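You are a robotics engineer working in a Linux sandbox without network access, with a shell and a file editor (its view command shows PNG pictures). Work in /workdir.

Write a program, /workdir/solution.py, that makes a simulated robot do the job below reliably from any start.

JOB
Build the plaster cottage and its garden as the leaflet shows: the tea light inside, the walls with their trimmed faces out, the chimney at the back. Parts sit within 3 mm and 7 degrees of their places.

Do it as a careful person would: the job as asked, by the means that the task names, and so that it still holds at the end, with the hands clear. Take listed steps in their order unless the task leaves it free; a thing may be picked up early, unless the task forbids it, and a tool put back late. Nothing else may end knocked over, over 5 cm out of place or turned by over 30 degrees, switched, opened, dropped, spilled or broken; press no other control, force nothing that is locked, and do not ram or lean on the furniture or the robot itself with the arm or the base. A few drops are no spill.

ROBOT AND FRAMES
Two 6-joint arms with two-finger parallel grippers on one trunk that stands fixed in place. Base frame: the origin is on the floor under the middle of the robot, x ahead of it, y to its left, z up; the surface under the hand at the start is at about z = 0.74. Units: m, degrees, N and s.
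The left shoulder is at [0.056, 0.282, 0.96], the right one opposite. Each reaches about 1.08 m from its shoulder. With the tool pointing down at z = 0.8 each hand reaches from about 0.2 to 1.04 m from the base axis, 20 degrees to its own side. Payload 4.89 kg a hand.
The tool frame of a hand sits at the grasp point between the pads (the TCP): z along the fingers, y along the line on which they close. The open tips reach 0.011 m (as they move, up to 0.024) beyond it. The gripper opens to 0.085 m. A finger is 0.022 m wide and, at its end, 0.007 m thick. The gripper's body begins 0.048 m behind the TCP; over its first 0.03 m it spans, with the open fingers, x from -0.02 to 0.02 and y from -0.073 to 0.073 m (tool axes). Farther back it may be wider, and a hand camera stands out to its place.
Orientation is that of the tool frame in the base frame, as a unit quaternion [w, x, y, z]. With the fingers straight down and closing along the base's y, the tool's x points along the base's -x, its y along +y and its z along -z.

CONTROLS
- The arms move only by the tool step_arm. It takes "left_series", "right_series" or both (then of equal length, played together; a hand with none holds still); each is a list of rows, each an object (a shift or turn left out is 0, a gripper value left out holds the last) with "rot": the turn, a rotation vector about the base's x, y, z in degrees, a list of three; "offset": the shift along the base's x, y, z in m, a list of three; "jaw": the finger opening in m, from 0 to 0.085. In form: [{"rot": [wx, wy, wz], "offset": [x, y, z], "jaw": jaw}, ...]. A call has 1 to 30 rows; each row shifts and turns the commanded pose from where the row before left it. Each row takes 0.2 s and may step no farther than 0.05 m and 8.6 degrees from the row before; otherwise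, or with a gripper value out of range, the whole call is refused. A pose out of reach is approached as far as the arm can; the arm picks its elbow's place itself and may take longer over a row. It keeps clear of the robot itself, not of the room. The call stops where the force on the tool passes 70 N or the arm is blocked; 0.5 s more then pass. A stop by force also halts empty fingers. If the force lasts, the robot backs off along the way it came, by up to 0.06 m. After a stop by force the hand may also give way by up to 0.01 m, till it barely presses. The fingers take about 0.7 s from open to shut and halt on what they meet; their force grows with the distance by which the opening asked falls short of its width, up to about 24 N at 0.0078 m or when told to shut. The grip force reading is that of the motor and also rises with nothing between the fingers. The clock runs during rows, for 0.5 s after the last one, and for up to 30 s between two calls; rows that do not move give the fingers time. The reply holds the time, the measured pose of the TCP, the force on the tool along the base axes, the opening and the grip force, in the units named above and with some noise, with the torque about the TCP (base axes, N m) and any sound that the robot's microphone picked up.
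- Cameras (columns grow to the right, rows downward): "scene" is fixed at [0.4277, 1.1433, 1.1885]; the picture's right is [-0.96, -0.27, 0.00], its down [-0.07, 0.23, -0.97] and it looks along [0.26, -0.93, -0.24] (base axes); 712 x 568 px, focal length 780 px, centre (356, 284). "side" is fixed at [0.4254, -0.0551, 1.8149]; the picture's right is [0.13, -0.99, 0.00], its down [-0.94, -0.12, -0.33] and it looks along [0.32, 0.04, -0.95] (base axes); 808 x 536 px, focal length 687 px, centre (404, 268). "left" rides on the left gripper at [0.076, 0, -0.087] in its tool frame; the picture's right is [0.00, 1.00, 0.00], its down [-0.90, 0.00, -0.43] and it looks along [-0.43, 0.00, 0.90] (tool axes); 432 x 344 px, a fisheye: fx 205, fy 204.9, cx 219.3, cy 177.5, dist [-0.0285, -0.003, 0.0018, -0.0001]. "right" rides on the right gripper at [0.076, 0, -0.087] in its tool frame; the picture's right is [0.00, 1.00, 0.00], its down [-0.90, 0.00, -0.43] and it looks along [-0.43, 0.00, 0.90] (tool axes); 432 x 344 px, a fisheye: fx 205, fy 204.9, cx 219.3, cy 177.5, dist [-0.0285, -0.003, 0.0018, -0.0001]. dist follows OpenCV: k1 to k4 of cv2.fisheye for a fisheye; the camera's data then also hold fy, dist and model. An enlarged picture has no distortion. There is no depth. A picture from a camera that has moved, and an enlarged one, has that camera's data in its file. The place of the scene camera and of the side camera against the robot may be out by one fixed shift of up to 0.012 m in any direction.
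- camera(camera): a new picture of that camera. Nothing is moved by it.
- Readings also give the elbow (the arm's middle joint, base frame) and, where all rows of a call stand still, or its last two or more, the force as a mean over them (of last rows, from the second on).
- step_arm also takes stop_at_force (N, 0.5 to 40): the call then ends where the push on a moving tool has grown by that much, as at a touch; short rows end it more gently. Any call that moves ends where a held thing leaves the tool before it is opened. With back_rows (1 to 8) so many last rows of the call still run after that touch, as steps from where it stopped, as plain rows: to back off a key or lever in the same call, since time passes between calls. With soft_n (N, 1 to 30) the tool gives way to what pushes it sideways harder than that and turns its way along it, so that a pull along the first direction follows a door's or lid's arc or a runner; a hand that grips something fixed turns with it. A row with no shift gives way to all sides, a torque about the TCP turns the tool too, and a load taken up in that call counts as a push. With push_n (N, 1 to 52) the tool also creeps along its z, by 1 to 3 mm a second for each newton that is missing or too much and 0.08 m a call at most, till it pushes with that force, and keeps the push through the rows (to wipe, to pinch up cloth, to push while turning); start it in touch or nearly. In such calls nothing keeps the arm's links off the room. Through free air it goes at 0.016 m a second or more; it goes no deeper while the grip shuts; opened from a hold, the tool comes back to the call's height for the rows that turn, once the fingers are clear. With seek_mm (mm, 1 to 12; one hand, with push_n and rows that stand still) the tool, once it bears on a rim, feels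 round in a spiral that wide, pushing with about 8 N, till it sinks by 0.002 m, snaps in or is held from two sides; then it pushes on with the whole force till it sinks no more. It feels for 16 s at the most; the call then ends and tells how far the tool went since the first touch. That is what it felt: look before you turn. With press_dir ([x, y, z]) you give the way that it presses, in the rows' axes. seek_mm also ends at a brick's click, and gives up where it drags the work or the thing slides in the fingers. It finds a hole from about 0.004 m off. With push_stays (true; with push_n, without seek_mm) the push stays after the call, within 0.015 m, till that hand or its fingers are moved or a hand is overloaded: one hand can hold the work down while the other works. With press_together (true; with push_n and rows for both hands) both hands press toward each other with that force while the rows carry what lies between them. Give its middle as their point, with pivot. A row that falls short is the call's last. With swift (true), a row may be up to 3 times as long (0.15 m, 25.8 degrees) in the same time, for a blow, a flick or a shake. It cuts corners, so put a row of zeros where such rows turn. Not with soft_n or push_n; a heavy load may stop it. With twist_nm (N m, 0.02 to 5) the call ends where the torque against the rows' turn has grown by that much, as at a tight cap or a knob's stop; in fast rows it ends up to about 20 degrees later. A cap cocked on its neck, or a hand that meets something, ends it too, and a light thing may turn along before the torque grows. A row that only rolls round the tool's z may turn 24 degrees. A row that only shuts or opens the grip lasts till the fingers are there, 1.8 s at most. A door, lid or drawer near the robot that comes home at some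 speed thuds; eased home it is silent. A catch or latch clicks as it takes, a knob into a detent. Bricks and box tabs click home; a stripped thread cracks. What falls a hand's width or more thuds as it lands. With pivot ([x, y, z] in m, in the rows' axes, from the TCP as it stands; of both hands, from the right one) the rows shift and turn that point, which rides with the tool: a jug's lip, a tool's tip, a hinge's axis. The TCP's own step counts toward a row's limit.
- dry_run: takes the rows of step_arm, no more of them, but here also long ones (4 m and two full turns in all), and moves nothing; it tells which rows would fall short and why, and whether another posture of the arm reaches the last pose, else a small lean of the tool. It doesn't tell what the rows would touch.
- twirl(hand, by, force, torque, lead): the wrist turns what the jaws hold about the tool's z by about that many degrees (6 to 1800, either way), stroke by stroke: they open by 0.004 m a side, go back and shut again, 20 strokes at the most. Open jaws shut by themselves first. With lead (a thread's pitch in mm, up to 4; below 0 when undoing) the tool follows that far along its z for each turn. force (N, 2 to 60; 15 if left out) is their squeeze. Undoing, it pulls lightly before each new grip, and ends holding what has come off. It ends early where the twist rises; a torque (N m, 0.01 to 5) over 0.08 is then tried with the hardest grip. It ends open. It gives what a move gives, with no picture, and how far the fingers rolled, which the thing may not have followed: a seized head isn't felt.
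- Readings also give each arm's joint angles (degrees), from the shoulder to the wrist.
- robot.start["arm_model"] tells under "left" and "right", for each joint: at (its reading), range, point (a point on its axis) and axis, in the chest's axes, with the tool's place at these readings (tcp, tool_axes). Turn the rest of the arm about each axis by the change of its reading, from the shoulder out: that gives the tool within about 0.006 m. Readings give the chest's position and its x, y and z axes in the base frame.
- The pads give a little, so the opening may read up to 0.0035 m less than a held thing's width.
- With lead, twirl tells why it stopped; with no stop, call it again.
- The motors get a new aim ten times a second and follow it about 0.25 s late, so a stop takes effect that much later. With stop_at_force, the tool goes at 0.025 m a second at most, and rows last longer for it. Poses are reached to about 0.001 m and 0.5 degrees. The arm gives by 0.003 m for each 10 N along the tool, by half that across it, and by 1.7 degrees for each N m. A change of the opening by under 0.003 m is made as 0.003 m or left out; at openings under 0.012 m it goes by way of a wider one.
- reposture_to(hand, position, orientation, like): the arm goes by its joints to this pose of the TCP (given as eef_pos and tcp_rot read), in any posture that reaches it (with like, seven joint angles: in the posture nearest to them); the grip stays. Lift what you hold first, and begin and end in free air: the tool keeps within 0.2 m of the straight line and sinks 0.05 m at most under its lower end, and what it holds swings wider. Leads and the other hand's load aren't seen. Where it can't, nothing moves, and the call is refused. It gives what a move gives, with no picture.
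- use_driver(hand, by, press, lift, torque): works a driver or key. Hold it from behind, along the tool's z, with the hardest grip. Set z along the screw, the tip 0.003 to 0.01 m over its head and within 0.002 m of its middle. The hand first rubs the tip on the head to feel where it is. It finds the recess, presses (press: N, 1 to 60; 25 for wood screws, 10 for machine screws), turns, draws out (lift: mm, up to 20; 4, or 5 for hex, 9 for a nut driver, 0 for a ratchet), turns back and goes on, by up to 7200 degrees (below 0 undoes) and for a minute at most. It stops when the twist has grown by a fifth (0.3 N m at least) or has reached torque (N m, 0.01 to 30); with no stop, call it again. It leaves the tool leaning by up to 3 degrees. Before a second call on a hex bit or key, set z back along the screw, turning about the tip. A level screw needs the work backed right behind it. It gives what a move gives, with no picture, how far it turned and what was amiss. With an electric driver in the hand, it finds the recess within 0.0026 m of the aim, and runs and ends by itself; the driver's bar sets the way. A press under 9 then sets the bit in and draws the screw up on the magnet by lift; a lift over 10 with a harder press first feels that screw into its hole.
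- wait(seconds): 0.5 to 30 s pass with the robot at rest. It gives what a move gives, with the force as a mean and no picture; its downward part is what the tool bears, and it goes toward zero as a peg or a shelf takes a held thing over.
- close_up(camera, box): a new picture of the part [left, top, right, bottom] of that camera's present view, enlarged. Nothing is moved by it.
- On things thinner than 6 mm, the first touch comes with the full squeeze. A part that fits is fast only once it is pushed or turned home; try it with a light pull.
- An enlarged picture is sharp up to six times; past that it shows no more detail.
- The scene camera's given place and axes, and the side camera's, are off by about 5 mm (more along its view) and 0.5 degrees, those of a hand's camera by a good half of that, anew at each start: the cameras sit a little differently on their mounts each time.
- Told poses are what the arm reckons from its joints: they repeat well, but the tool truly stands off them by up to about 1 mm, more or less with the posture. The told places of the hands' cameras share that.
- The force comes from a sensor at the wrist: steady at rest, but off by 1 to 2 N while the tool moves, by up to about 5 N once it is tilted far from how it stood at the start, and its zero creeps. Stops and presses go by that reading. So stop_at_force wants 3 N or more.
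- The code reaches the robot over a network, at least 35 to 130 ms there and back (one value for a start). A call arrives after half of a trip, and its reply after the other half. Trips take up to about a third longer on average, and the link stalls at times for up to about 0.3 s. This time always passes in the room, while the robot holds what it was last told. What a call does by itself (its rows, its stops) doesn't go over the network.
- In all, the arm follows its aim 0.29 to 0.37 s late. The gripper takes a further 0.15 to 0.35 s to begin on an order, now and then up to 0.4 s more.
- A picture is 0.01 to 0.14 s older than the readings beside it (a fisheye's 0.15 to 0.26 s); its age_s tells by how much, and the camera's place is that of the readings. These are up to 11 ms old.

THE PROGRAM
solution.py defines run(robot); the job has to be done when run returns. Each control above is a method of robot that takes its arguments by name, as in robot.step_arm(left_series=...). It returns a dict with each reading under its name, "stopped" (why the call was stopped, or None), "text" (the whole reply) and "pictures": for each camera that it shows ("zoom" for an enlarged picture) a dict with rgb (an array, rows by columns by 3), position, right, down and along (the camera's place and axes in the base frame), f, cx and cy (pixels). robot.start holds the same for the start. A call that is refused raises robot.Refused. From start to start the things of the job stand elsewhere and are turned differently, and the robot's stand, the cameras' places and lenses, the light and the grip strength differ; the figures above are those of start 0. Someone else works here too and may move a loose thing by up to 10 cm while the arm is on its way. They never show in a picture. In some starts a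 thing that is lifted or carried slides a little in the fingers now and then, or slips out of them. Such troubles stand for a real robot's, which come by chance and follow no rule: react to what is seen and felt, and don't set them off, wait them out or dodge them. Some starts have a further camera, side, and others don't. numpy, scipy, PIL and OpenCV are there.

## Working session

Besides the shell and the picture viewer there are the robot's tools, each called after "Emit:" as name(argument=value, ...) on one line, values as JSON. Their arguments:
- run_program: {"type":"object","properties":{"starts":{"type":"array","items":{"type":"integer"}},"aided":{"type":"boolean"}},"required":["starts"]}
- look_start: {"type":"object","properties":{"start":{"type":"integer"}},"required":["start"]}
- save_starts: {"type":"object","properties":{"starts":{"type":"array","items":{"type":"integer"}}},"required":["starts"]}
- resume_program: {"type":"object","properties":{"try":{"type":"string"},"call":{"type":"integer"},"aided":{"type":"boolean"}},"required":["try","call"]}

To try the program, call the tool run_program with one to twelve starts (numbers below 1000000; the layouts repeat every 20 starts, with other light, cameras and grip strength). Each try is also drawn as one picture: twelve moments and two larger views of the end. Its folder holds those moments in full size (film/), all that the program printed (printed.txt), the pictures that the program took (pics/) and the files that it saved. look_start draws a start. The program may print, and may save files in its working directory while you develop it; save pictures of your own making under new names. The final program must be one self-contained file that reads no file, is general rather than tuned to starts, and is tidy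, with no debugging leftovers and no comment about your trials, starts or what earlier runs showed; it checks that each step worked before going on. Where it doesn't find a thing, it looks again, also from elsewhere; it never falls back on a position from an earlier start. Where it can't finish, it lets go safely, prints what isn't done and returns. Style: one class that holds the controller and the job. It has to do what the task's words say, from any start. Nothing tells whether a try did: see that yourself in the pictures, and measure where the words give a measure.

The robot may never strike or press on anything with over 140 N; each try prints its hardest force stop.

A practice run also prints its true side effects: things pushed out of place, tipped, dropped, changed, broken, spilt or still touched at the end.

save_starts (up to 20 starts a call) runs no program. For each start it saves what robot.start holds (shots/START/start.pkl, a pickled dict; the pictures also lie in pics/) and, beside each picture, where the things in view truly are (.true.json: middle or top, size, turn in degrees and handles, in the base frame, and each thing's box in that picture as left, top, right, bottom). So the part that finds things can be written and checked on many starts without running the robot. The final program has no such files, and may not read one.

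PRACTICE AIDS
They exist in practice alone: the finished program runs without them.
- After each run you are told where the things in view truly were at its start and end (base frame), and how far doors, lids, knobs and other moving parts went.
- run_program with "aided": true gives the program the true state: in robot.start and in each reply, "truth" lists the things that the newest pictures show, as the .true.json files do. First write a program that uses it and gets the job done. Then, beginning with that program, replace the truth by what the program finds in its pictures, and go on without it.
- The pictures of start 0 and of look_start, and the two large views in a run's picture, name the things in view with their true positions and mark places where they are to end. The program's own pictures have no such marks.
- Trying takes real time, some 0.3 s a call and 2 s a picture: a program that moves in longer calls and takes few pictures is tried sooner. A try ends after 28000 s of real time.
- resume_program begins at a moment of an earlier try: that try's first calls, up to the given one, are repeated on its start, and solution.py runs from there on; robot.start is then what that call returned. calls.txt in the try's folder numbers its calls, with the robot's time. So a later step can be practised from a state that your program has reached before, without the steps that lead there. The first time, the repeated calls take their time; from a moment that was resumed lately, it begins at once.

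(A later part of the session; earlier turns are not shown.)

```bash
cd /workdir && cat src/c_vision.py src/d_find.py
```

```text
# ---------------------------------------------------------------- pictures

# Hue (from, to, in degrees) and least saturation of each colour, once the table is made grey.
HUES = {"green": (88, 135, 0.22), "pale green": (60, 140, 0.10), "leaf": (112, 165, 0.30), "lime": (58, 94, 0.45),
        "red": (-22, 19, 0.42), "amber": (22, 58, 0.28), "wood": (18, 66, 0.13), "blue": (185, 240, 0.25)}


def make_view(picture, mount, balance):
    """A picture with its camera's pose; mount corrects the told pose and balance the colour cast."""
    told = np.eye(4)
    told[:3, :3] = Rotation.from_matrix(np.c_[picture["right"], picture["down"], picture["along"]]).as_matrix()
    told[:3, 3] = picture["position"]
    rgb = np.asarray(picture["rgb"], np.float32) * np.asarray(balance, np.float32)
    tones = cv2.GaussianBlur(rgb @ np.float32([[0.3, 1.0, 0.4], [0.5, -1.0, 0.4], [0.2, 0.0, -0.8]]), (0, 0), 0.8)
    slopes = [cv2.Scharr(tones, cv2.CV_32F, *order, scale=1 / 32) for order in ((1, 0), (0, 1))]
    grain = float(np.median(length(np.dstack(slopes))))
    return Record(rgb=rgb, told=told, camera=told @ mount, slopes=slopes, grain=max(grain, 0.35), masks={},
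                  hsv=cv2.cvtColor(cv2.GaussianBlur(rgb, (0, 0), 0.8), cv2.COLOR_RGB2HSV),
                  size=np.array(rgb.shape[1::-1]), focal=np.array([picture["f"], picture.get("fy", picture["f"])]),
                  centre=np.array([picture["cx"], picture["cy"]]) - 0.5,
                  bend=np.array(picture["dist"]) if picture.get("model") == "fisheye" else None)


def bent(angles, bend):
    return angles * np.polyval([*bend[::-1], 1], angles ** 2)


def project(view, points):
    local = carry(invert(view.camera), points)
    if view.bend is None:
        flat = local[..., :2] / np.maximum(local[..., 2:], 1e-4)
    else:
        flat = unit(local[..., :2]) * bent(np.arctan2(length(local[..., :2]), local[..., 2]), view.bend)[..., None]
    return flat * view.focal + view.centre


def rays(view, pixels):
    flat = (np.asarray(pixels, float) - view.centre) / view.focal
    if view.bend is None:
        angles = np.arctan(length(flat))
    else:
        angles = length(flat)
        for _ in range(8):
            angles = angles + length(flat) - bent(angles, view.bend)
    return np.concatenate([unit(flat) * np.sin(angles)[..., None], np.cos(angles)[..., None]], -1) @ view.camera[:3, :3].T


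def on_level(view, pixels, height):
    """Where the rays of the pixels meet a level plane."""
    ways = rays(view, pixels)
    return view.camera[:3, 3] + ways * ((height - view.camera[2, 3]) / np.minimum(ways[..., 2:], -1e-3))


def in_view(view, pixels, border=2):
    return ((pixels > border) & (pixels < view.size - 1 - border)).all(axis=-1)


def read(image, pixels):
    """Values of an image at a table of pixels."""
    return cv2.remap(image, np.asarray(pixels, np.float32), None, cv2.INTER_LINEAR, borderMode=cv2.BORDER_REPLICATE)


def colour_mask(view, colour):
    """From 0 to 1, how well each pixel has the colour."""
    if colour not in view.masks:
        hue, saturation, value = cv2.split(view.hsv)
        if colour.startswith("not "):
            mask = 1 - colour_mask(view, colour[4:])
        elif colour == "dark":
            mask = np.clip((0.55 - value / cv2.dilate(value, np.ones((3, 3)), iterations=20)) / 0.15, 0, 1)
        elif colour == "grey":
            mask = np.clip((0.30 - saturation) / 0.08, 0, 1) * np.clip((value - 55) / 20, 0, 1)
        else:
            low, high, least = HUES[colour]
            inside = (high - low) / 2 - np.abs(wrap(hue - (low + high) / 2, 360))
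            mask = np.clip(inside / 6 + 0.5, 0, 1) * np.clip((saturation / least - 0.75) * 2, 0, 1) * (value > 25)
        view.masks[colour] = mask.astype(np.float32)
    return view.masks[colour]


def covered(eye, points, planes, margin):
    """Which points a convex piece, grown by the margin, hides from the eye."""
    at_point = points @ planes[:, :3].T + planes[:, 3] - margin
    change = (eye - points) @ planes[:, :3].T
    crossing = -at_point / np.where(np.abs(change) < 1e-9, 1e-9, change)
    enter = np.where(change < -1e-9, crossing, 0).max(axis=1)
    leave = np.where(change >= -1e-9, crossing, 1).min(axis=1)
    return enter < np.minimum(leave, 1)


def unhidden(view, points, blockers):
    """Which points are in the picture and behind none of the blockers (pose, solid, margin)."""
    seen = in_view(view, project(view, points))
    ways = unit(points - view.camera[:3, 3])
    for frame, solid, margin in blockers:
        centres = carry(frame, solid.centres) - view.camera[:3, 3]
        close = length(centres) ** 2 - np.maximum(ways @ centres.T, 0) ** 2 < (solid.radii + 2 * abs(margin)) ** 2
        back = invert(frame)
        for k in np.flatnonzero(close.any(axis=0)):
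            chosen = np.flatnonzero(close[:, k] & seen)
            seen[chosen] = ~covered(carry(back, view.camera[:3, 3]), carry(back, points[chosen]), solid.planes[k], margin)
    return seen


def colour_scores(view, shape, frames, blockers=(), colours=None):
    """For each of the shape's colours and each pose, how well its spots lie on that colour in the picture."""
    frames = np.asarray(frames)
    scores = []
    for colour in colours or shape.marks:
        marks = shape.marks[colour]
        points = marks[:, :3] @ frames[:, :3, :3].transpose(0, 2, 1) + frames[:, None, :3, 3]
        normals = marks[:, 3:] @ frames[:, :3, :3].transpose(0, 2, 1)
        seen = (unit(view.camera[:3, 3] - points) * normals).sum(axis=-1) > 0.15
        seen[seen] = unhidden(view, points[seen], blockers)
        hits = (read(colour_mask(view, colour), project(view, points)) * seen).sum(axis=1)
        scores.append((hits + 0.05) / (seen.sum(axis=1) + 0.1))
    return np.array(scores)


# ---------------------------------------------------------------- fitting a shape to the edges in a picture

def visible_edges(view, shape, frame, blockers):
    """The shape's edge samples that the view shows: their points, pixels and normals in the picture."""
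    toward = unit(carry(invert(frame), view.camera[:3, 3]) - shape.points)
    first, second = (toward * shape.first).sum(axis=1), (toward * shape.second).sum(axis=1)
    chosen = np.flatnonzero(np.where(shape.outline_only, first * second < 0, np.maximum(first, second) > 0.03))
    own = [(frame, shape.solid, -0.1 * MM)] if len(shape.pieces) > 1 else []
    chosen = chosen[unhidden(view, carry(frame, shape.points[chosen]), [*own, *blockers])]
    points = carry(frame, shape.points[chosen])
    pixels = project(view, points)
    along = project(view, points + shape.directions[chosen] @ frame[:3, :3].T * MM) - pixels
    scale = view.focal[0] * MM / length(points - view.camera[:3, 3])
    keep = length(along) > 0.25 * scale
    return points[keep], pixels[keep], unit(along[keep])[:, ::-1] * [1, -1]


def edge_peaks(view, pixels, normals, reach):
    """Offsets and strengths (0 to 1) of the picture's edges along each normal, one column for each pixel step."""
    steps = np.arange(-reach - 3, reach + 4)
    at = pixels[:, None] + steps[None, :, None] * normals[:, None]
    beside = normals[:, None, ::-1] * [1.5, -1.5]
    dx, dy = (sum(read(slope, at + k * beside) for k in (-1, 0, 1)) / 3 for slope in view.slopes)
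    nx, ny = normals[:, None, :1], normals[:, None, 1:]
    across, along = length(dx * nx + dy * ny), length(dy * nx - dx * ny)
    before, here, after = across[:, 2:-4], across[:, 3:-3], across[:, 4:-2]
    sharp = here - np.minimum(across[:, :-6], across[:, 6:]) - view.grain
    peak = (here >= before) & (here > after) & (here > 2 * along[:, 3:-3]) & (sharp > 0) & in_view(view, at[:, 3:-3])
    offsets = steps[3:-3] + 0.5 * (before - after) / np.minimum(before - 2 * here + after, -1e-6) * peak
    return offsets, np.where(peak, sharp / (np.abs(sharp) + 3 * view.grain), 0)


def motion(view, points, pixels, normals, pivot):
    """Pixels by which each edge sample moves across its edge, for each shift and turn in the pivot's axes."""
    axes = pivot[:3, :3].T
    ways = [np.broadcast_to(axis, points.shape) for axis in axes] + [np.cross(axis, points - pivot[:3, 3]) for axis in axes]
    return np.stack([((project(view, points + 1e-5 * way) - pixels) * normals).sum(axis=1) / 1e-5 for way in ways], axis=1)


def nearest_peaks(offsets, strengths, expected, width):
    """For each sample the offset of its likeliest edge, and a weight that fades with the distance."""
    weights = strengths * np.exp(-0.5 * ((offsets - expected[:, None]) / width) ** 2)
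    best = weights.argmax(axis=1)[:, None]
    return np.take_along_axis(offsets, best, 1)[:, 0], np.take_along_axis(weights, best, 1)[:, 0]


def best_guess(offsets, strengths, moves, spans):
    """Of many changes within the spans, the one that lays most samples on edges."""
    count = min(5000, 25 ** len(spans))
    guesses = np.random.default_rng(0).uniform(-1, 1, (count, len(spans))) * spans
    guesses[0] = 0
    width = max(1.0, 0.7 * float(np.sqrt(((moves * spans) ** 2).sum(axis=1).mean())) / count ** (1 / len(spans)))
    reach = offsets.shape[1] // 2
    worth = np.zeros_like(strengths)
    for step in range(-int(2.5 * width) - 1, int(2.5 * width) + 2):
        worth = np.maximum(worth, np.roll(strengths, step, axis=1) * np.exp(-0.5 * (step / width) ** 2))
    columns = np.clip(np.rint(guesses @ moves.T).astype(int) + reach, 0, 2 * reach)
    scores = worth[np.arange(len(moves)), columns].mean(axis=1) * (1 - 0.03 * ((guesses / spans) ** 2).mean(axis=1))
    return guesses[scores.argmax()], width


def fit(view, shape, start, spans, blockers=(), pivot=None):
    """The pose near start at which the shape's edges lie on the picture's.

    spans gives how far it may shift and turn along the pivot's axes (upright through the shape if left out);
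    a span of 0 locks that freedom. share tells how much of the visible edge was found.
    """
    spans = np.array(spans, float)
    free = spans > 0
    pivot = pose(carry(start, shape.middle)) if pivot is None else pivot
    change = np.zeros(6)
    found = Record(pose=start, share=0.0, count=0, change=change)
    for scope in (1, 0.3, 0, 0):
        points, pixels, normals = visible_edges(view, shape, found.pose, blockers)
        if len(points) < 12:
            return Record(pose=start, share=0.0, count=0, change=np.zeros(6))
        moves = motion(view, points, pixels, normals, pivot @ pose(change[:3]))[:, free]
        reach = int(min(80, np.percentile(np.abs(moves) @ spans[free], 90) * scope)) + 4
        offsets, strengths = edge_peaks(view, pixels, normals, reach)
        step, width = best_guess(offsets, strengths, moves, spans[free] * scope) if scope else (np.zeros(free.sum()), 1.0)
        prior = np.diag((2 / spans[free]) ** 2)
        for width in (1.5 * width, width, max(0.9, width / 2), max(0.9, width / 2)):
            target, weights = nearest_peaks(offsets, strengths, moves @ step, width)
            step = np.linalg.solve((moves.T * weights) @ moves + prior, (moves.T * weights) @ target - prior @ change[free])
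        change[free] += step
        target, weights = nearest_peaks(offsets, strengths, moves @ step, 1.5)
        found = Record(pose=pivot @ pose(change[:3], change[3:]) @ invert(pivot) @ start, change=change,
                       share=float(np.minimum(weights / 0.5, 1).mean()), count=len(points))
    return found


def calibrate(views, shape, frame, mount, table, blockers):
    """The camera's true seat on its hand, and the shape's pose, from several views of it standing on the table."""
    prior = np.diag(1 / np.array([3 * MM] * 3 + [0.4 * DEG] * 3 + [0.05, 0.05, 1.0 * MM, 1e-6, 1e-6, 0.2]) ** 2)
    sightings = []
    for view, hiding in zip(views, blockers):
        view.camera = view.told @ mount
        seen = fit(view, shape, frame, [9 * MM, 9 * MM, 5 * MM, 0, 0, 2 * DEG], hiding).pose
        seen = fit(view, shape, seen, [1.5 * MM, 1.5 * MM, 3 * MM, DEG, DEG, DEG / 2], hiding)
        if seen.share > 0.4:
            points, pixels, normals = visible_edges(view, shape, seen.pose, hiding)
            target, weights = nearest_peaks(*edge_peaks(view, pixels, normals, 4), np.zeros(len(points)), 1.0)
            sightings.append((view, carry(invert(seen.pose), points), pixels + normals * target[:, None], normals, weights))
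    for _ in range(4 if sightings else 0):
        known = np.r_[mount[:3, 3], turn_between(np.eye(4), mount), 0, 0, frame[2, 3] - table, np.cross(UP, frame[:3, 2])[:2], 0]
        matrix, side = prior.copy(), -prior @ known
        for view, local, goal, normals, weights in sightings:
            view.camera = view.told @ mount
            points = carry(frame, local)
            pixels = project(view, points)
            moves = np.c_[-motion(view, points, pixels, normals, view.camera), motion(view, points, pixels, normals, pose(frame[:3, 3]))]
            weights = weights * 150 / weights.sum()
            matrix += (moves.T * weights) @ moves
            side += (moves.T * weights) @ ((goal - pixels) * normals).sum(axis=1)
        step = np.linalg.solve(matrix, side)
        mount = mount @ pose(step[:3], step[3:6])
        frame = pose(frame[:3, 3] + step[6:9], step[9:]) @ pose(-frame[:3, 3]) @ frame
    return mount, frame, len(sightings)


def colour_balance(view, table, tint):
    """Gains for red, green and blue that give the table its usual tint."""
    pixels = project(view, box(np.linspace(0.58, 1.0, 22), np.linspace(-0.55, 0.55, 56), [table]))
    colours = read(view.rgb, pixels[in_view(view, pixels, 30)][None])[0]
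    colours = colours[(colours.min(axis=1) > 50) & (colours.max(axis=1) < 250)]
    if len(colours) < 50:
        return np.ones(3)
    return tint / np.median(colours / colours[:, 1:2], axis=0)


# ---------------------------------------------------------------- finding things

# What gives each kind away: a colour, its height (mm) and the least and most area of its patch (mm squared).
CLUES = {"base": ("green", 16, 9000, 60000), "rack": ("wood", 25, 9000, 80000), "leaflet": ("red", 52, 600, 4000),
         "roof": ("red", 40, 3000, 22000), "tree": ("leaf", 42, 400, 2400), "toadstool": ("red", 30, 300, 1500),
         "frog": ("lime", 8, 250, 1500), "light": ("amber", 26, 8, 250), "chimney": ("dark", 25, 30, 400)}
# The least turn after which a kind looks the same again; 0 for round ones.
PERIODS = {"light": 0, "tree": 0, "toadstool": 0, "chimney": 90 * DEG, "rack": 180 * DEG}


def period(kind):
    return PERIODS.get(kind, 360 * DEG)


def patches(view, colour, height, least, most):
    """Where patches of the colour with a fitting area lie, taken to be at that height."""
    mask = (colour_mask(view, colour) > 0.5).astype(np.uint8)
    _, _, figures, middles = cv2.connectedComponentsWithStats(mask)
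    corners = on_level(view, middles[1:, None] + [(0, 0), (1, 0), (0, 1)], height)
    slant = np.abs(rays(view, middles[1:])[:, 2])
    areas = figures[1:, 4] * length(np.cross(corners[:, 1] - corners[:, 0], corners[:, 2] - corners[:, 0])) * slant
    return corners[(areas > least) & (areas < most) & (slant > 0.3), 0]


def scan(view, shape, colours, anchor, point, yaws, reach):
    """For each yaw the upright pose with the best colours that has the shape's anchor near the point; best first."""
    frames = np.array([shifted(upright(0, 0, 0, yaw) @ pose(-anchor), point) for yaw in yaws])
    for scope in (reach, reach / 3):
        steps = np.linspace(-scope, scope, 7)
        offsets = box(steps, steps, [0])
        tried = np.repeat(frames[:, None], len(offsets), axis=1)
        tried[..., :3, 3] += offsets
        scores = colour_scores(view, shape, tried.reshape(-1, 4, 4), [view.fingers], colours).mean(axis=0).reshape(len(frames), -1)
        weights = np.exp((scores - scores.max(axis=1, keepdims=True)) / 0.01)
        frames[:, :3, 3] += weights @ offsets / weights.sum(axis=1, keepdims=True)
    best = scores.max(axis=1)
    return [frames[k] for k in np.argsort(-best) if best[k] > max(0.5, best.max() - 0.1)]


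def judge(view, kind, frame, shift, turn, blockers):
    """Fits a thing that stands on a level and rates its edges and colours together, from 0 to 1."""
    shape = SHAPES[kind]
    found = fit(view, shape, frame, [shift, shift, 0, 0, 0, turn if period(kind) else 0], blockers)
    scores = colour_scores(view, shape, [found.pose], blockers)
    found.merit = found.share * (scores.mean() + scores.min()) / 2
    found.whole = unhidden(view, carry(found.pose, shape.points[::3]), blockers).mean()
    return found


def search(view, kind, table, blockers, wanted):
    """Things of this kind that stand on the table in the view, best first; wanted tells where to consider them."""
    colour, height, least, most = CLUES[kind]
    shape, results = SHAPES[kind], []
    anchor = np.array([0.125, 0.03, height * MM] if kind == "leaflet" else [0, 0, height * MM])
    step = 30 * DEG if shape.radius < 0.1 else 15 * DEG
    yaws = np.arange(0, period(kind) or step, step)
    colours = [colour] if kind == "roof" else None
    for point in filter(wanted, patches(view, colour, table + height * MM, least * MM ** 2, most * MM ** 2)):
        frames = scan(view, shape, colours, anchor, point, yaws, min(shape.radius / 3, 0.045))
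        tries = [judge(view, kind, frame, min(shape.radius / 5, 0.02), step * 0.7, blockers) for frame in frames[:8]]
        results += sorted(tries, key=lambda found: -found.merit)[:1]
    return sorted(results, key=lambda found: -found.merit)


def rack_contents(view, frame, blockers):
    """The rack's pose, turned the right way round, and the kind and fit of the panel in each slot."""
    options = []
    for rack, gables in product((frame, frame @ upright(0, 0, 0, np.pi)), permutations(("door gable", "heart gable"))):
        kinds = (*gables, "wall", "wall", "fence", "fence")
        slots = [rack @ upright(x * MM, y * MM, FLOOR * MM) for _, x, y in RACK_SLOTS]
        panels = []
        for k, (kind, slot) in enumerate(zip(kinds, slots)):
            others = [(slots[j], SHAPES[kinds[j]].solid, 2 * MM) for j in range(len(slots)) if j != k]
            tries = [judge(view, kind, slot @ upright(0, 0, 0, yaw), 2 * MM, 2 * DEG, blockers + others)
                     for yaw in ((0,) if kind == "fence" else (0, np.pi))]
            panels.append((kind, max(tries, key=lambda found: found.merit)))
        options.append((sum(found.merit for _, found in panels), rack, panels))
    return max(options, key=lambda option: option[0])[1:]


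def table_end(view, table):
    """The y of the straight dark step where the table ends on the right, or None."""
    ys = np.arange(-0.45, -1.1, -0.003)
    points = box(np.linspace(0.66, 1.16, 40), ys, [table])
    brightness = np.log(read(view.rgb, project(view, points).reshape(40, -1, 2)).mean(axis=2) + 10)
    seen = unhidden(view, points, [view.fingers]).reshape(40, -1)
    steps = np.median((brightness[:, :-4] - brightness[:, 4:]) * (seen[:, :-4] & seen[:, 4:]), axis=0)
    return ys[steps.argmax() + 2] if steps.max() > 0.06 else None
```

```bash
cd /workdir && cat src/e_arm.py src/f_plan.py src/h_robot.py
```

```text
# ---------------------------------------------------------------- the arms and the room around them

SHOULDERS = {"right": np.array([0.06, -0.42, 0.96]), "left": np.array([0.06, 0.42, 0.96])}
UPPER_ARM, FOREARM, WRIST_ASIDE, WRIST_AHEAD, HAND_LENGTH = 0.425, 0.392, 0.134, 0.1, 0.242
LINK_RADIUS, MOST_ROLL, MOST_TILT, LEAST_SPARE = 0.06, 168 * DEG, 56 * DEG, 5 * MM
ROW_SHIFT, ROW_TURN, ROWS_A_CALL = 0.045, 8.2 * DEG, 30


def wrist_axes(hand, positions, along):
    """The wrist's centre, the axis that leads to it, and the normal of the arm's plane toward the outside."""
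    side = np.sign(SHOULDERS[hand][1])
    wrist = positions - HAND_LENGTH * along
    out = wrist - SHOULDERS[hand]
    bearing = np.arctan2(out[..., 1], out[..., 0]) + side * np.arcsin(np.minimum(WRIST_ASIDE / length(out[..., :2]), 1))
    across = np.stack([-np.sin(bearing), np.cos(bearing), np.zeros_like(bearing)], axis=-1)
    return wrist, unit(np.cross(along, across)), side * across


def posture(hand, tools):
    """For tool poses: the reach to spare, the last joint's roll, the tool's tilt and points along the links."""
    along, facing = tools[..., :3, 2], -tools[..., :3, 0]
    wrist, ahead, outward = wrist_axes(hand, tools[..., :3, 3], along)
    bend = wrist - WRIST_AHEAD * ahead
    end = bend + WRIST_ASIDE * outward
    span = length(end - SHOULDERS[hand])[..., None]
    way = (end - SHOULDERS[hand]) / span
    foot = np.minimum((span ** 2 + UPPER_ARM ** 2 - FOREARM ** 2) / (2 * span), UPPER_ARM)
    elbow = SHOULDERS[hand] + foot * way + np.sqrt(UPPER_ARM ** 2 - foot ** 2) * unit(UP - way * way[..., 2:])
    return Record(spare=UPPER_ARM + FOREARM - span[..., 0], tilt=np.arccos(np.clip(-along[..., 2], -1, 1)),
                  roll=np.arctan2((facing * np.cross(along, ahead)).sum(axis=-1), (facing * ahead).sum(axis=-1)),
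                  links=np.stack([wrist, bend, end, (2 * end + elbow) / 3, (end + 2 * elbow) / 3, elbow], axis=-2))


def strain(hand, tools):
    """How awkward tool poses are for the arm; endless where it can't take them."""
    arm = posture(hand, tools)
    cost = (arm.tilt / (22 * DEG)) ** 2 + (0.015 / np.maximum(arm.spare, 1e-6)) ** 2 + (arm.roll / (170 * DEG)) ** 2
    return np.where((arm.spare > LEAST_SPARE) & (np.abs(arm.roll) < MOST_ROLL) & (arm.tilt < MOST_TILT), cost, np.inf)


def within_reach(hand, tool, spare=0.015):
    """The pose, drawn level toward the shoulder as far as the arm needs."""
    inward = unit((SHOULDERS[hand] - tool[:3, 3]) * [1, 1, 0]) * 3 * MM
    for _ in range(120):
        if posture(hand, tool).spare >= spare:
            break
        tool = shifted(tool, inward)
    return tool


def between(hand, start, end, step=ROW_SHIFT):
    """Poses on a straight line, a row apart, that roll the way round which the last joint allows."""
    rolls = posture(hand, np.array([start, end])).roll
    count = max(1, int(np.ceil(length(end[:3, 3] - start[:3, 3]) / step)))
    while True:
        shares = np.linspace(0, 1, count + 1)[:, None]
        positions, along = (start[:3, k] + shares * (end[:3, k] - start[:3, k]) for k in (3, 2))
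        along, roll = unit(along), rolls[0] + shares * (rolls[1] - rolls[0])
        ahead = wrist_axes(hand, positions, along)[1]
        facing = np.cos(roll) * ahead + np.sin(roll) * np.cross(along, ahead)
        tools = np.tile(np.eye(4), (count + 1, 1, 1))
        tools[:, :3] = np.stack([-facing, np.cross(facing, along), along, positions], axis=-1)
        widest = Rotation.from_matrix(tools[1:, :3, :3] @ tools[:-1, :3, :3].transpose(0, 2, 1)).magnitude().max()
        if widest <= ROW_TURN:
            return list(tools[1:])
        count = max(count + 1, int(count * widest / ROW_TURN))


def make_obstacle(corners):
    """A convex piece together with all that lies under it, so that the way up from a clear pose is clear too."""
    corners = np.vstack([corners, corners * [1, 1, 0]])
    return Record(planes=hull_planes(corners), low=corners.min(axis=0), high=corners.max(axis=0))


def clearance(points, obstacles, limit):
    """The least distance between points and obstacles, up to the limit."""
    least, low, high = limit, points.min(axis=0) - limit, points.max(axis=0) + limit
    for obstacle in obstacles:
        if (obstacle.low < high).all() and (obstacle.high > low).all():
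            near = points[((points > obstacle.low - limit) & (points < obstacle.high + limit)).all(axis=1)]
            least = min(least, outside(obstacle.planes, near).min(initial=limit))
    return least


def room_for(hand, tools, skin, obstacles, limit=0.03):
    """The least clearance of the arm's links and of points that ride on the tool, over all these poses."""
    tools = np.reshape(tools, (-1, 4, 4))
    points = skin @ tools[:, :3, :3].transpose(0, 2, 1) + tools[:, None, :3, 3]
    links = posture(hand, tools).links.reshape(-1, 3)
    return min(clearance(points.reshape(-1, 3), obstacles, limit), clearance(links, obstacles, limit + LINK_RADIUS) - LINK_RADIUS)


def aimed_at(target, yaw, tilt, distance, off_axis=16 * DEG):
    """The tool pose whose camera sees the target from that distance, along a ray tilted from the vertical."""
    tool = pointing_down(yaw, tilt - off_axis)
    return shifted(tool, target - carry(tool, CAMERA_PLACE + distance * np.array([-np.sin(off_axis), 0, np.cos(off_axis)])))


# ---------------------------------------------------------------- choosing grips

# Ways to take each kind: the point between the pads (mm), the turn of the line on which they close (degrees from y),
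# the width, how far the tips reach past the point and how far the pads may sit to one side (mm), and a handicap.
GABLE_GRIPS = [((0, 0, 66), 0, 10, 14, 0, 0), ((20, 0, 56), 0, 10, 12, 0, 0.4), ((-20, 0, 56), 0, 10, 12, 0, 0.4)]
GRIPS = {
    "door gable": GABLE_GRIPS,
    "heart gable": GABLE_GRIPS,
    "wall": [((0, 0, 42), 0, 10, 11, 0, 0), ((16, 0, 44), 0, 10, 11, 0, 0.4), ((-16, 0, 44), 0, 10, 11, 0, 0.4)],
    "fence": [((0, 0, 26), 0, 8, 10, 0, 0), ((13, 0, 26), 0, 8, 10, 0, 0.4), ((-13, 0, 26), 0, 8, 10, 0, 0.4),
              ((0, 0, 26), 90, 61, 8, 3, 2)],
    "roof": [((0, 0, 64), 90, 22, 8, 4, 0), ((0, 18, 64), 90, 22, 8, 4, 1), ((0, -18, 64), 90, 22, 8, 4, 1)],
    "chimney": [((0, 0, 25), 0, 24.8, 8, 4, 0)],
    "light": [((0, 0, 14.5), 0, 35.5, 4.5, 6, 0)],
    "tree": [((0, 0, 42), 0, 32.5, 8, 5, 0)],
    "toadstool": [((0, 0, 24), 0, 32, 7, 5, 0)],
    "frog": [((0, 2.75, 6.5), 0, 28, 3, 2, 0), ((0, 0, 6.5), 90, 38.2, 3, 6.5, 1.5)],
}
LEANS = (0, *(sign * lean for lean in (5, 10, 16, 22, 28, 35, 42, 50) for sign in (1, -1)))
# A roof that no square grip reaches is fetched nearer with the pads canted on its ridge.
CANTS = {"roof": (0, 6, -6, 11, -11, 16, -16)}
PLAY, LEAST_ROOM, HOVER = 9 * MM, 1.2 * MM, 45 * MM
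CHANGE_OF_HANDS, RELAY = 0.4, 5.0


def symmetries(kind):
    return [upright(0, 0, 0, yaw) for yaw in np.arange(0, 359 * DEG, period(kind) or 15 * DEG)]


@lru_cache(maxsize=None)
def grips_for(kind):
    """Every grip that suits a kind, with the tool's pose in the part's axes."""
    own = [make_obstacle(piece + UP) for piece in SHAPES[kind].pieces]
    grips = []
    for (point, axis, width, depth, aside, handicap), cant in product(GRIPS[kind], CANTS.get(kind, [0])):
        point, width, depth = np.array(point) * MM, width * MM, depth * MM
        opening = width + PLAY + abs(cant) * 0.5 * MM
        yaws = (axis, axis + 180) if period(kind) > np.pi else (axis,)
        for yaw, lean, side in product(yaws, LEANS, [0] if cant else {0, aside, -aside}):
            tool = upright(*point, yaw * DEG) @ pose(turn=(cant * DEG, 0, 0)) @ pointing_down(0, lean * DEG)
            tool = tool @ pose((side * MM, 0, depth - tip_reach(width)))
            too_low = max(0.0, point[2] - depth - carry(tool, gripper(width).skin)[:, 2].min() - abs(cant) * 0.3 * MM)
            tool = shifted(tool, UP * too_low)
            if too_low < 0.4 * depth and clearance(carry(shifted(tool, UP), gripper(opening).skin), own, 0.01) > LEAST_ROOM:
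                cost = handicap + 0.3 * bool(side) + 2 * too_low / depth + abs(cant)
                grips += [Record(tool=turn @ tool, width=width, opening=opening, handicap=cost, canted=bool(cant))
                          for turn in symmetries(kind)]
    return grips


def crowding(scene, hand, frame, grip):
    """The cost of the tight fit among the scene's obstacles when the part is gripped at this pose."""
    tool = frame @ grip.tool
    key = (hand, grip.opening, (np.round(tool, 4) + 0.0).tobytes())
    if key not in scene.known:
        room = room_for(hand, tool, np.vstack([gripper(grip.width).skin, gripper(grip.opening).skin]), scene.obstacles, 0.015)
        scene.known[key] = (3 * MM / room) ** 2 if room > LEAST_ROOM else np.inf
    return scene.known[key]


def best_move(scene, start, spot, limit):
    """The cheapest hand and grip that take the part from start to the spot, if any costs less than the limit."""
    grips, turns, best = grips_for(scene.kind), symmetries(scene.kind), None
    frames = np.array([start] + [spot.support.pose @ spot.seat @ turn for turn in turns])
    tools = frames[:, None] @ np.array([grip.tool for grip in grips])
    handicaps = np.array([np.inf if grip.canted and spot.place else grip.handicap for grip in grips])
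    for hand in HANDS:
        strains = np.maximum(strain(hand, tools), strain(hand, shifted(tools, UP * HOVER)) / 2)
        bounds = strains[0] + strains[1:] + handicaps + CHANGE_OF_HANDS * (hand != scene.hand)
        for j, k in zip(*np.unravel_index(np.argsort(bounds, axis=None), bounds.shape)):
            if not bounds[j, k] < limit:
                break
            cost = bounds[j, k] + crowding(scene, hand, start, grips[k])
            if cost < limit:
                cost += crowding(scene, hand, frames[j + 1], grips[k])
            if cost < limit:
                best, limit = Record(hand=hand, grip=grips[k], spot=spot, seat=spot.seat @ turns[j], cost=cost), cost
    return best


def first_move(scene, start, spot, rests):
    """The move to the spot, or to one of the resting spots where two moves are much easier than one."""
    best = best_move(scene, start, spot, np.inf)
    limit = (best.cost if best else 200) - RELAY
    for rest in rests if limit > 0 else ():
        second = best_move(scene, rest.support.pose @ rest.seat, spot, limit)
        first = second and best_move(scene, start, rest, limit - second.cost)
        if first:
            best, limit = first, first.cost + second.cost
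            best.cost = limit + RELAY
    return best


# ---------------------------------------------------------------- the controller and the job

TABLE, TABLE_TINT = 0.74, np.array([0.93, 1.0, 1.05])
NEAREST_WALL = -0.55
TRAVEL_LEVEL = 0.125
PARKS = {"right": (0.36, -0.33, 1.05), "left": (0.33, 0.48, 1.05)}
TILES = [(0.93, -0.28), (0.93, -0.5), (0.93, -0.72), (0.67, -0.72), (0.67, -0.5), (0.67, -0.28), (0.67, -0.05), (0.93, -0.05),
         (0.93, 0.18), (0.67, 0.18)]
TILE_RADIUS = 0.175
KIT = ("leaflet", "base", "rack", "roof", "tree", "tree", "toadstool", "frog", "light", "chimney")
FURNISHINGS = ("leaflet", "base", "rack")
SURE, LIKELY = 0.5, 0.3
TOUCH = 4.0
# How far above its seat (mm) a part begins to enter its place, where that isn't the depth of a slot.
ENTRIES = {"roof": 14, "chimney": 9, "frog": 4}
BETWEEN_GABLES = 60 * MM
NUDGES = [(0, 0), (0, 0), (0.9, 0), (-0.9, 0), (0, 0.9), (0, -0.9), (1, 1), (-1, -1), (1, -1), (-1, 1)]
ATTEMPTS = 6


class Setback(Exception):
    """A step didn't work out."""


class CottageBuilder:
    def __init__(self, robot):
        self.robot, self.readings = robot, robot.start
        self.hands = {}
        for name in HANDS:
            lens, tool = make_view(robot.start["pictures"][name], np.eye(4), 1), self.tool(name)
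            self.hands[name] = Record(name=name, aim=tool, opening=WIDEST, lens=lens, seat=invert(tool) @ lens.told,
                                      mount=np.eye(4), balance=colour_balance(lens, TABLE, TABLE_TINT), calibrated=False)
        self.hand = None
        self.load = None
        self.things = []
        self.table = Record(pose=upright(0, 0, TABLE), kind="table")
        for kind in KIT:
            self.add(kind)
        self.leaflet, self.base, self.rack = self.things[:3]
        self.wall = min(NEAREST_WALL, posture("right", self.tool("right")).links[:, 1].min() - LINK_RADIUS - 0.025)

    # ------------------------------------------------------------ what is known of the things

    @property
    def level(self):
        return self.table.pose[2, 3]

    def add(self, kind, frame=None, support=None):
        thing = Record(kind=kind, shape=SHAPES[kind], pose=None, support=support, place=None, lost=True, obstacles=[])
        self.things.append(thing)
        if frame is not None:
            self.settle(thing, frame)

    def settle(self, thing, frame):
        """Notes a thing's pose; what stands on it goes with it."""
        for other in self.things:
            if other.support is thing:
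                self.settle(other, frame @ invert(thing.pose) @ other.pose)
        touchable = UP * 2 * MM * (thing is self.base)
        thing.pose, thing.lost = frame, False
        thing.obstacles = [make_obstacle(carry(frame, piece) - touchable) for piece in thing.shape.pieces]

    def obstacles(self, but=None):
        room = [box((0, 2), (-2, 2), [self.level]), box((-1, 2), (-2, self.wall), [3])]
        standing = [thing for thing in self.things if thing is not but and not (self.load and thing is self.load.part)]
        return [make_obstacle(piece) for piece in room] + [piece for thing in standing for piece in thing.obstacles]

    def blockers(self, view, but=None):
        return [view.fingers] + [(thing.pose, thing.shape.solid, 1.5 * MM) for thing in self.things if thing is not but and not thing.lost]

    # ------------------------------------------------------------ moving

    def tool(self, name=None):
        name = name or self.hand.name
        w, x, y, z = self.readings[name + "_tcp_rot"]
        return pose(self.readings[name + "_eef_pos"], Rotation.from_quat([x, y, z, w]).as_rotvec())

    def gap(self):
        return self.readings[self.hand.name + "_gripper_width"]

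    def play(self, tools, **options):
        """Sends one row for each pose; False if the robot stopped on the way."""
        rows = [{"offset": (end - start)[:3, 3].tolist(), "rot": (turn_between(start, end) / DEG).tolist(), "jaw": self.hand.opening}
                for start, end in zip([self.hand.aim, *tools], tools)]
        self.hand.aim = tools[-1]
        for first in range(0, len(rows), ROWS_A_CALL):
            self.readings = self.robot.step_arm(**{self.hand.name + "_series": rows[first:first + ROWS_A_CALL]}, **options)
            if self.readings["stopped"]:
                self.hand.aim = self.tool()
                return False
        return True

    def near(self, goal, shift=3 * MM, turn=1.5 * DEG):
        return length((goal - self.tool())[:3, 3]) < shift and length(turn_between(self.tool(), goal)) < turn

    def go(self, *stops, step=ROW_SHIFT):
        """Moves through free air by way of these poses and comes to rest at the last."""
        for _ in range(3):
            tools = [self.hand.aim]
            for stop in stops:
                tools += between(self.hand.name, tools[-1], stop, step)
            if not self.play(tools[1:] + [stops[-1]]):
                raise Setback("the arm was stopped: " + self.readings["stopped"])
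            for _ in range(4):
                if self.near(stops[-1]):
                    return
                self.readings = self.robot.wait(seconds=0.5)
            self.hand.aim, stops = self.tool(), stops[-1:]
        raise Setback("the arm fell short")

    def trim(self, goal):
        """Steers by the measured pose till the tool stands closely at the goal."""
        self.go(goal, step=0.02)
        for _ in range(4):
            if self.near(goal, 0.25 * MM, 0.25 * DEG):
                break
            self.play([self.hand.aim @ invert(self.tool()) @ goal])
        self.hand.aim = goal

    def feel(self, goal, step):
        """Moves straight toward the goal; False if something is met on the way."""
        return self.play(between(self.hand.name, self.hand.aim, goal, step), stop_at_force=TOUCH)

    def set_fingers(self, opening):
        self.hand.opening = opening
        self.play([self.hand.aim])

    def cargo(self):
        """Points on the hand and on what it holds, in the tool's axes."""
        if self.load is None:
            return gripper(self.hand.opening).skin
        shape = self.load.part.shape
        return np.vstack([gripper(self.load.grip.width).skin, carry(self.load.held, np.vstack([shape.corners, shape.points]))])

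    def aloft(self, tool, level=TRAVEL_LEVEL):
        """The pose, raised till the hand and its load are at that level over the table, and within reach."""
        lowest = carry(tool, self.cargo())[:, 2].min()
        return within_reach(self.hand.name, shifted(tool, UP * max(0.0, self.level + level - lowest)))

    def above(self, tool, least):
        """The nearest pose over this one, at least so much higher, where the hand and its load are well clear."""
        skin, obstacles = self.cargo() if self.load else np.vstack([self.cargo(), gripper(WIDEST).skin]), self.obstacles()
        for lift in np.arange(least, 0.16, 0.01):
            raised = within_reach(self.hand.name, shifted(tool, UP * lift), LEAST_SPARE)
            if clearance(carry(raised, skin), obstacles, 0.02) > 0.011:
                break
        return raised

    def rise(self, least=0.02):
        self.go(self.above(self.hand.aim, least), step=0.012)

    def travel(self, goal):
        """Moves to a pose in free air, over the top of everything unless it is close by."""
        name, start, skin, obstacles = self.hand.name, self.hand.aim, self.cargo(), self.obstacles()
        levels = (0, TRAVEL_LEVEL, 0.18, 0.24, 0.3)[int(length((goal - start)[:2, 3]) > 0.08):]
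        wanted = min(0.02, room_for(name, [start, goal], skin, obstacles) - 2 * MM)
        for inward, level in product((0, 0.12), levels):
            first, last = self.aloft(start, level), self.aloft(goal, level)
            drawn = [shifted(tool, unit(-tool[:3, 3] * [1, 1, 0]) * inward) for tool in (first, last) if inward]
            stops = [start, first, *drawn, last, goal]
            stops = [start] + [stop for before, stop in zip(stops, stops[1:]) if not np.allclose(before, stop)]
            tools = np.array([start] + [tool for pair in zip(stops, stops[1:]) for tool in between(name, *pair, 0.015)])
            if posture(name, tools).spare.min() > LEAST_SPARE / 2 and room_for(name, tools, skin, obstacles) >= wanted:
                return self.go(*stops[1:] or [goal])
        raise Setback("no clear way for the hand")

    def park(self):
        self.hand.opening = WIDEST
        self.travel(shifted(pointing_down(), PARKS[self.hand.name]))

    def use(self, name):
        """Makes this the working hand, with the other one out of its way."""
        if self.hand is None:
            self.hand = self.hands[HANDS[1 - HANDS.index(name)]]
        if self.hand.name != name:
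            self.park()
            self.hand = self.hands[name]

    # ------------------------------------------------------------ looking

    def preview(self, tool):
        """The geometry of the whole picture that the hand's camera would take from a tool pose."""
        lens = self.hand.lens
        return Record(camera=tool @ self.hand.seat @ self.hand.mount, size=lens.size, focal=lens.focal, centre=lens.centre, bend=lens.bend)

    def picture(self, points=None):
        """A new view; enlarged to frame the points, if any are given."""
        if points is None:
            picture = self.robot.camera(camera=self.hand.name)["pictures"][self.hand.name]
        else:
            whole = self.preview(self.tool())
            pixels = np.clip(project(whole, points), 0, whole.size)
            low, high = pixels.min(axis=0), pixels.max(axis=0)
            half = np.clip((high - low).max() / 2, 36, 140)
            middle = np.clip((low + high) / 2, half, whole.size - half)
            frame = np.rint(np.r_[middle - half, middle + half]).astype(int).tolist()
            picture = self.robot.close_up(camera=self.hand.name, box=frame)["pictures"]["zoom"]
        view = make_view(picture, self.hand.mount, self.hand.balance)
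        view.tool = view.told @ invert(self.hand.seat)
        view.fingers = (view.tool, gripper(self.gap()).solid, 2 * MM)
        if self.load:
            self.load.part.pose = view.tool @ self.load.held
        return view

    @staticmethod
    def bearing(name, point):
        out = point - SHOULDERS[name]
        return np.arctan2(out[1], out[0])

    def station(self, name, target, yaws, tilts, distances):
        """The easiest pose from which a hand's camera is aimed at the target, or None; yaws count from the arm's bearing."""
        tools = np.array([aimed_at(target, *choice) for choice in product(self.bearing(name, target) + yaws, tilts, distances)])
        costs = strain(name, tools)
        skin, obstacles = self.cargo() if self.load else gripper(WIDEST).skin, self.obstacles()
        for k in np.argsort(costs, kind="stable")[:np.isfinite(costs).sum()]:
            if room_for(name, tools[k], skin, obstacles) > 0.02:
                return tools[k]
        return None
```

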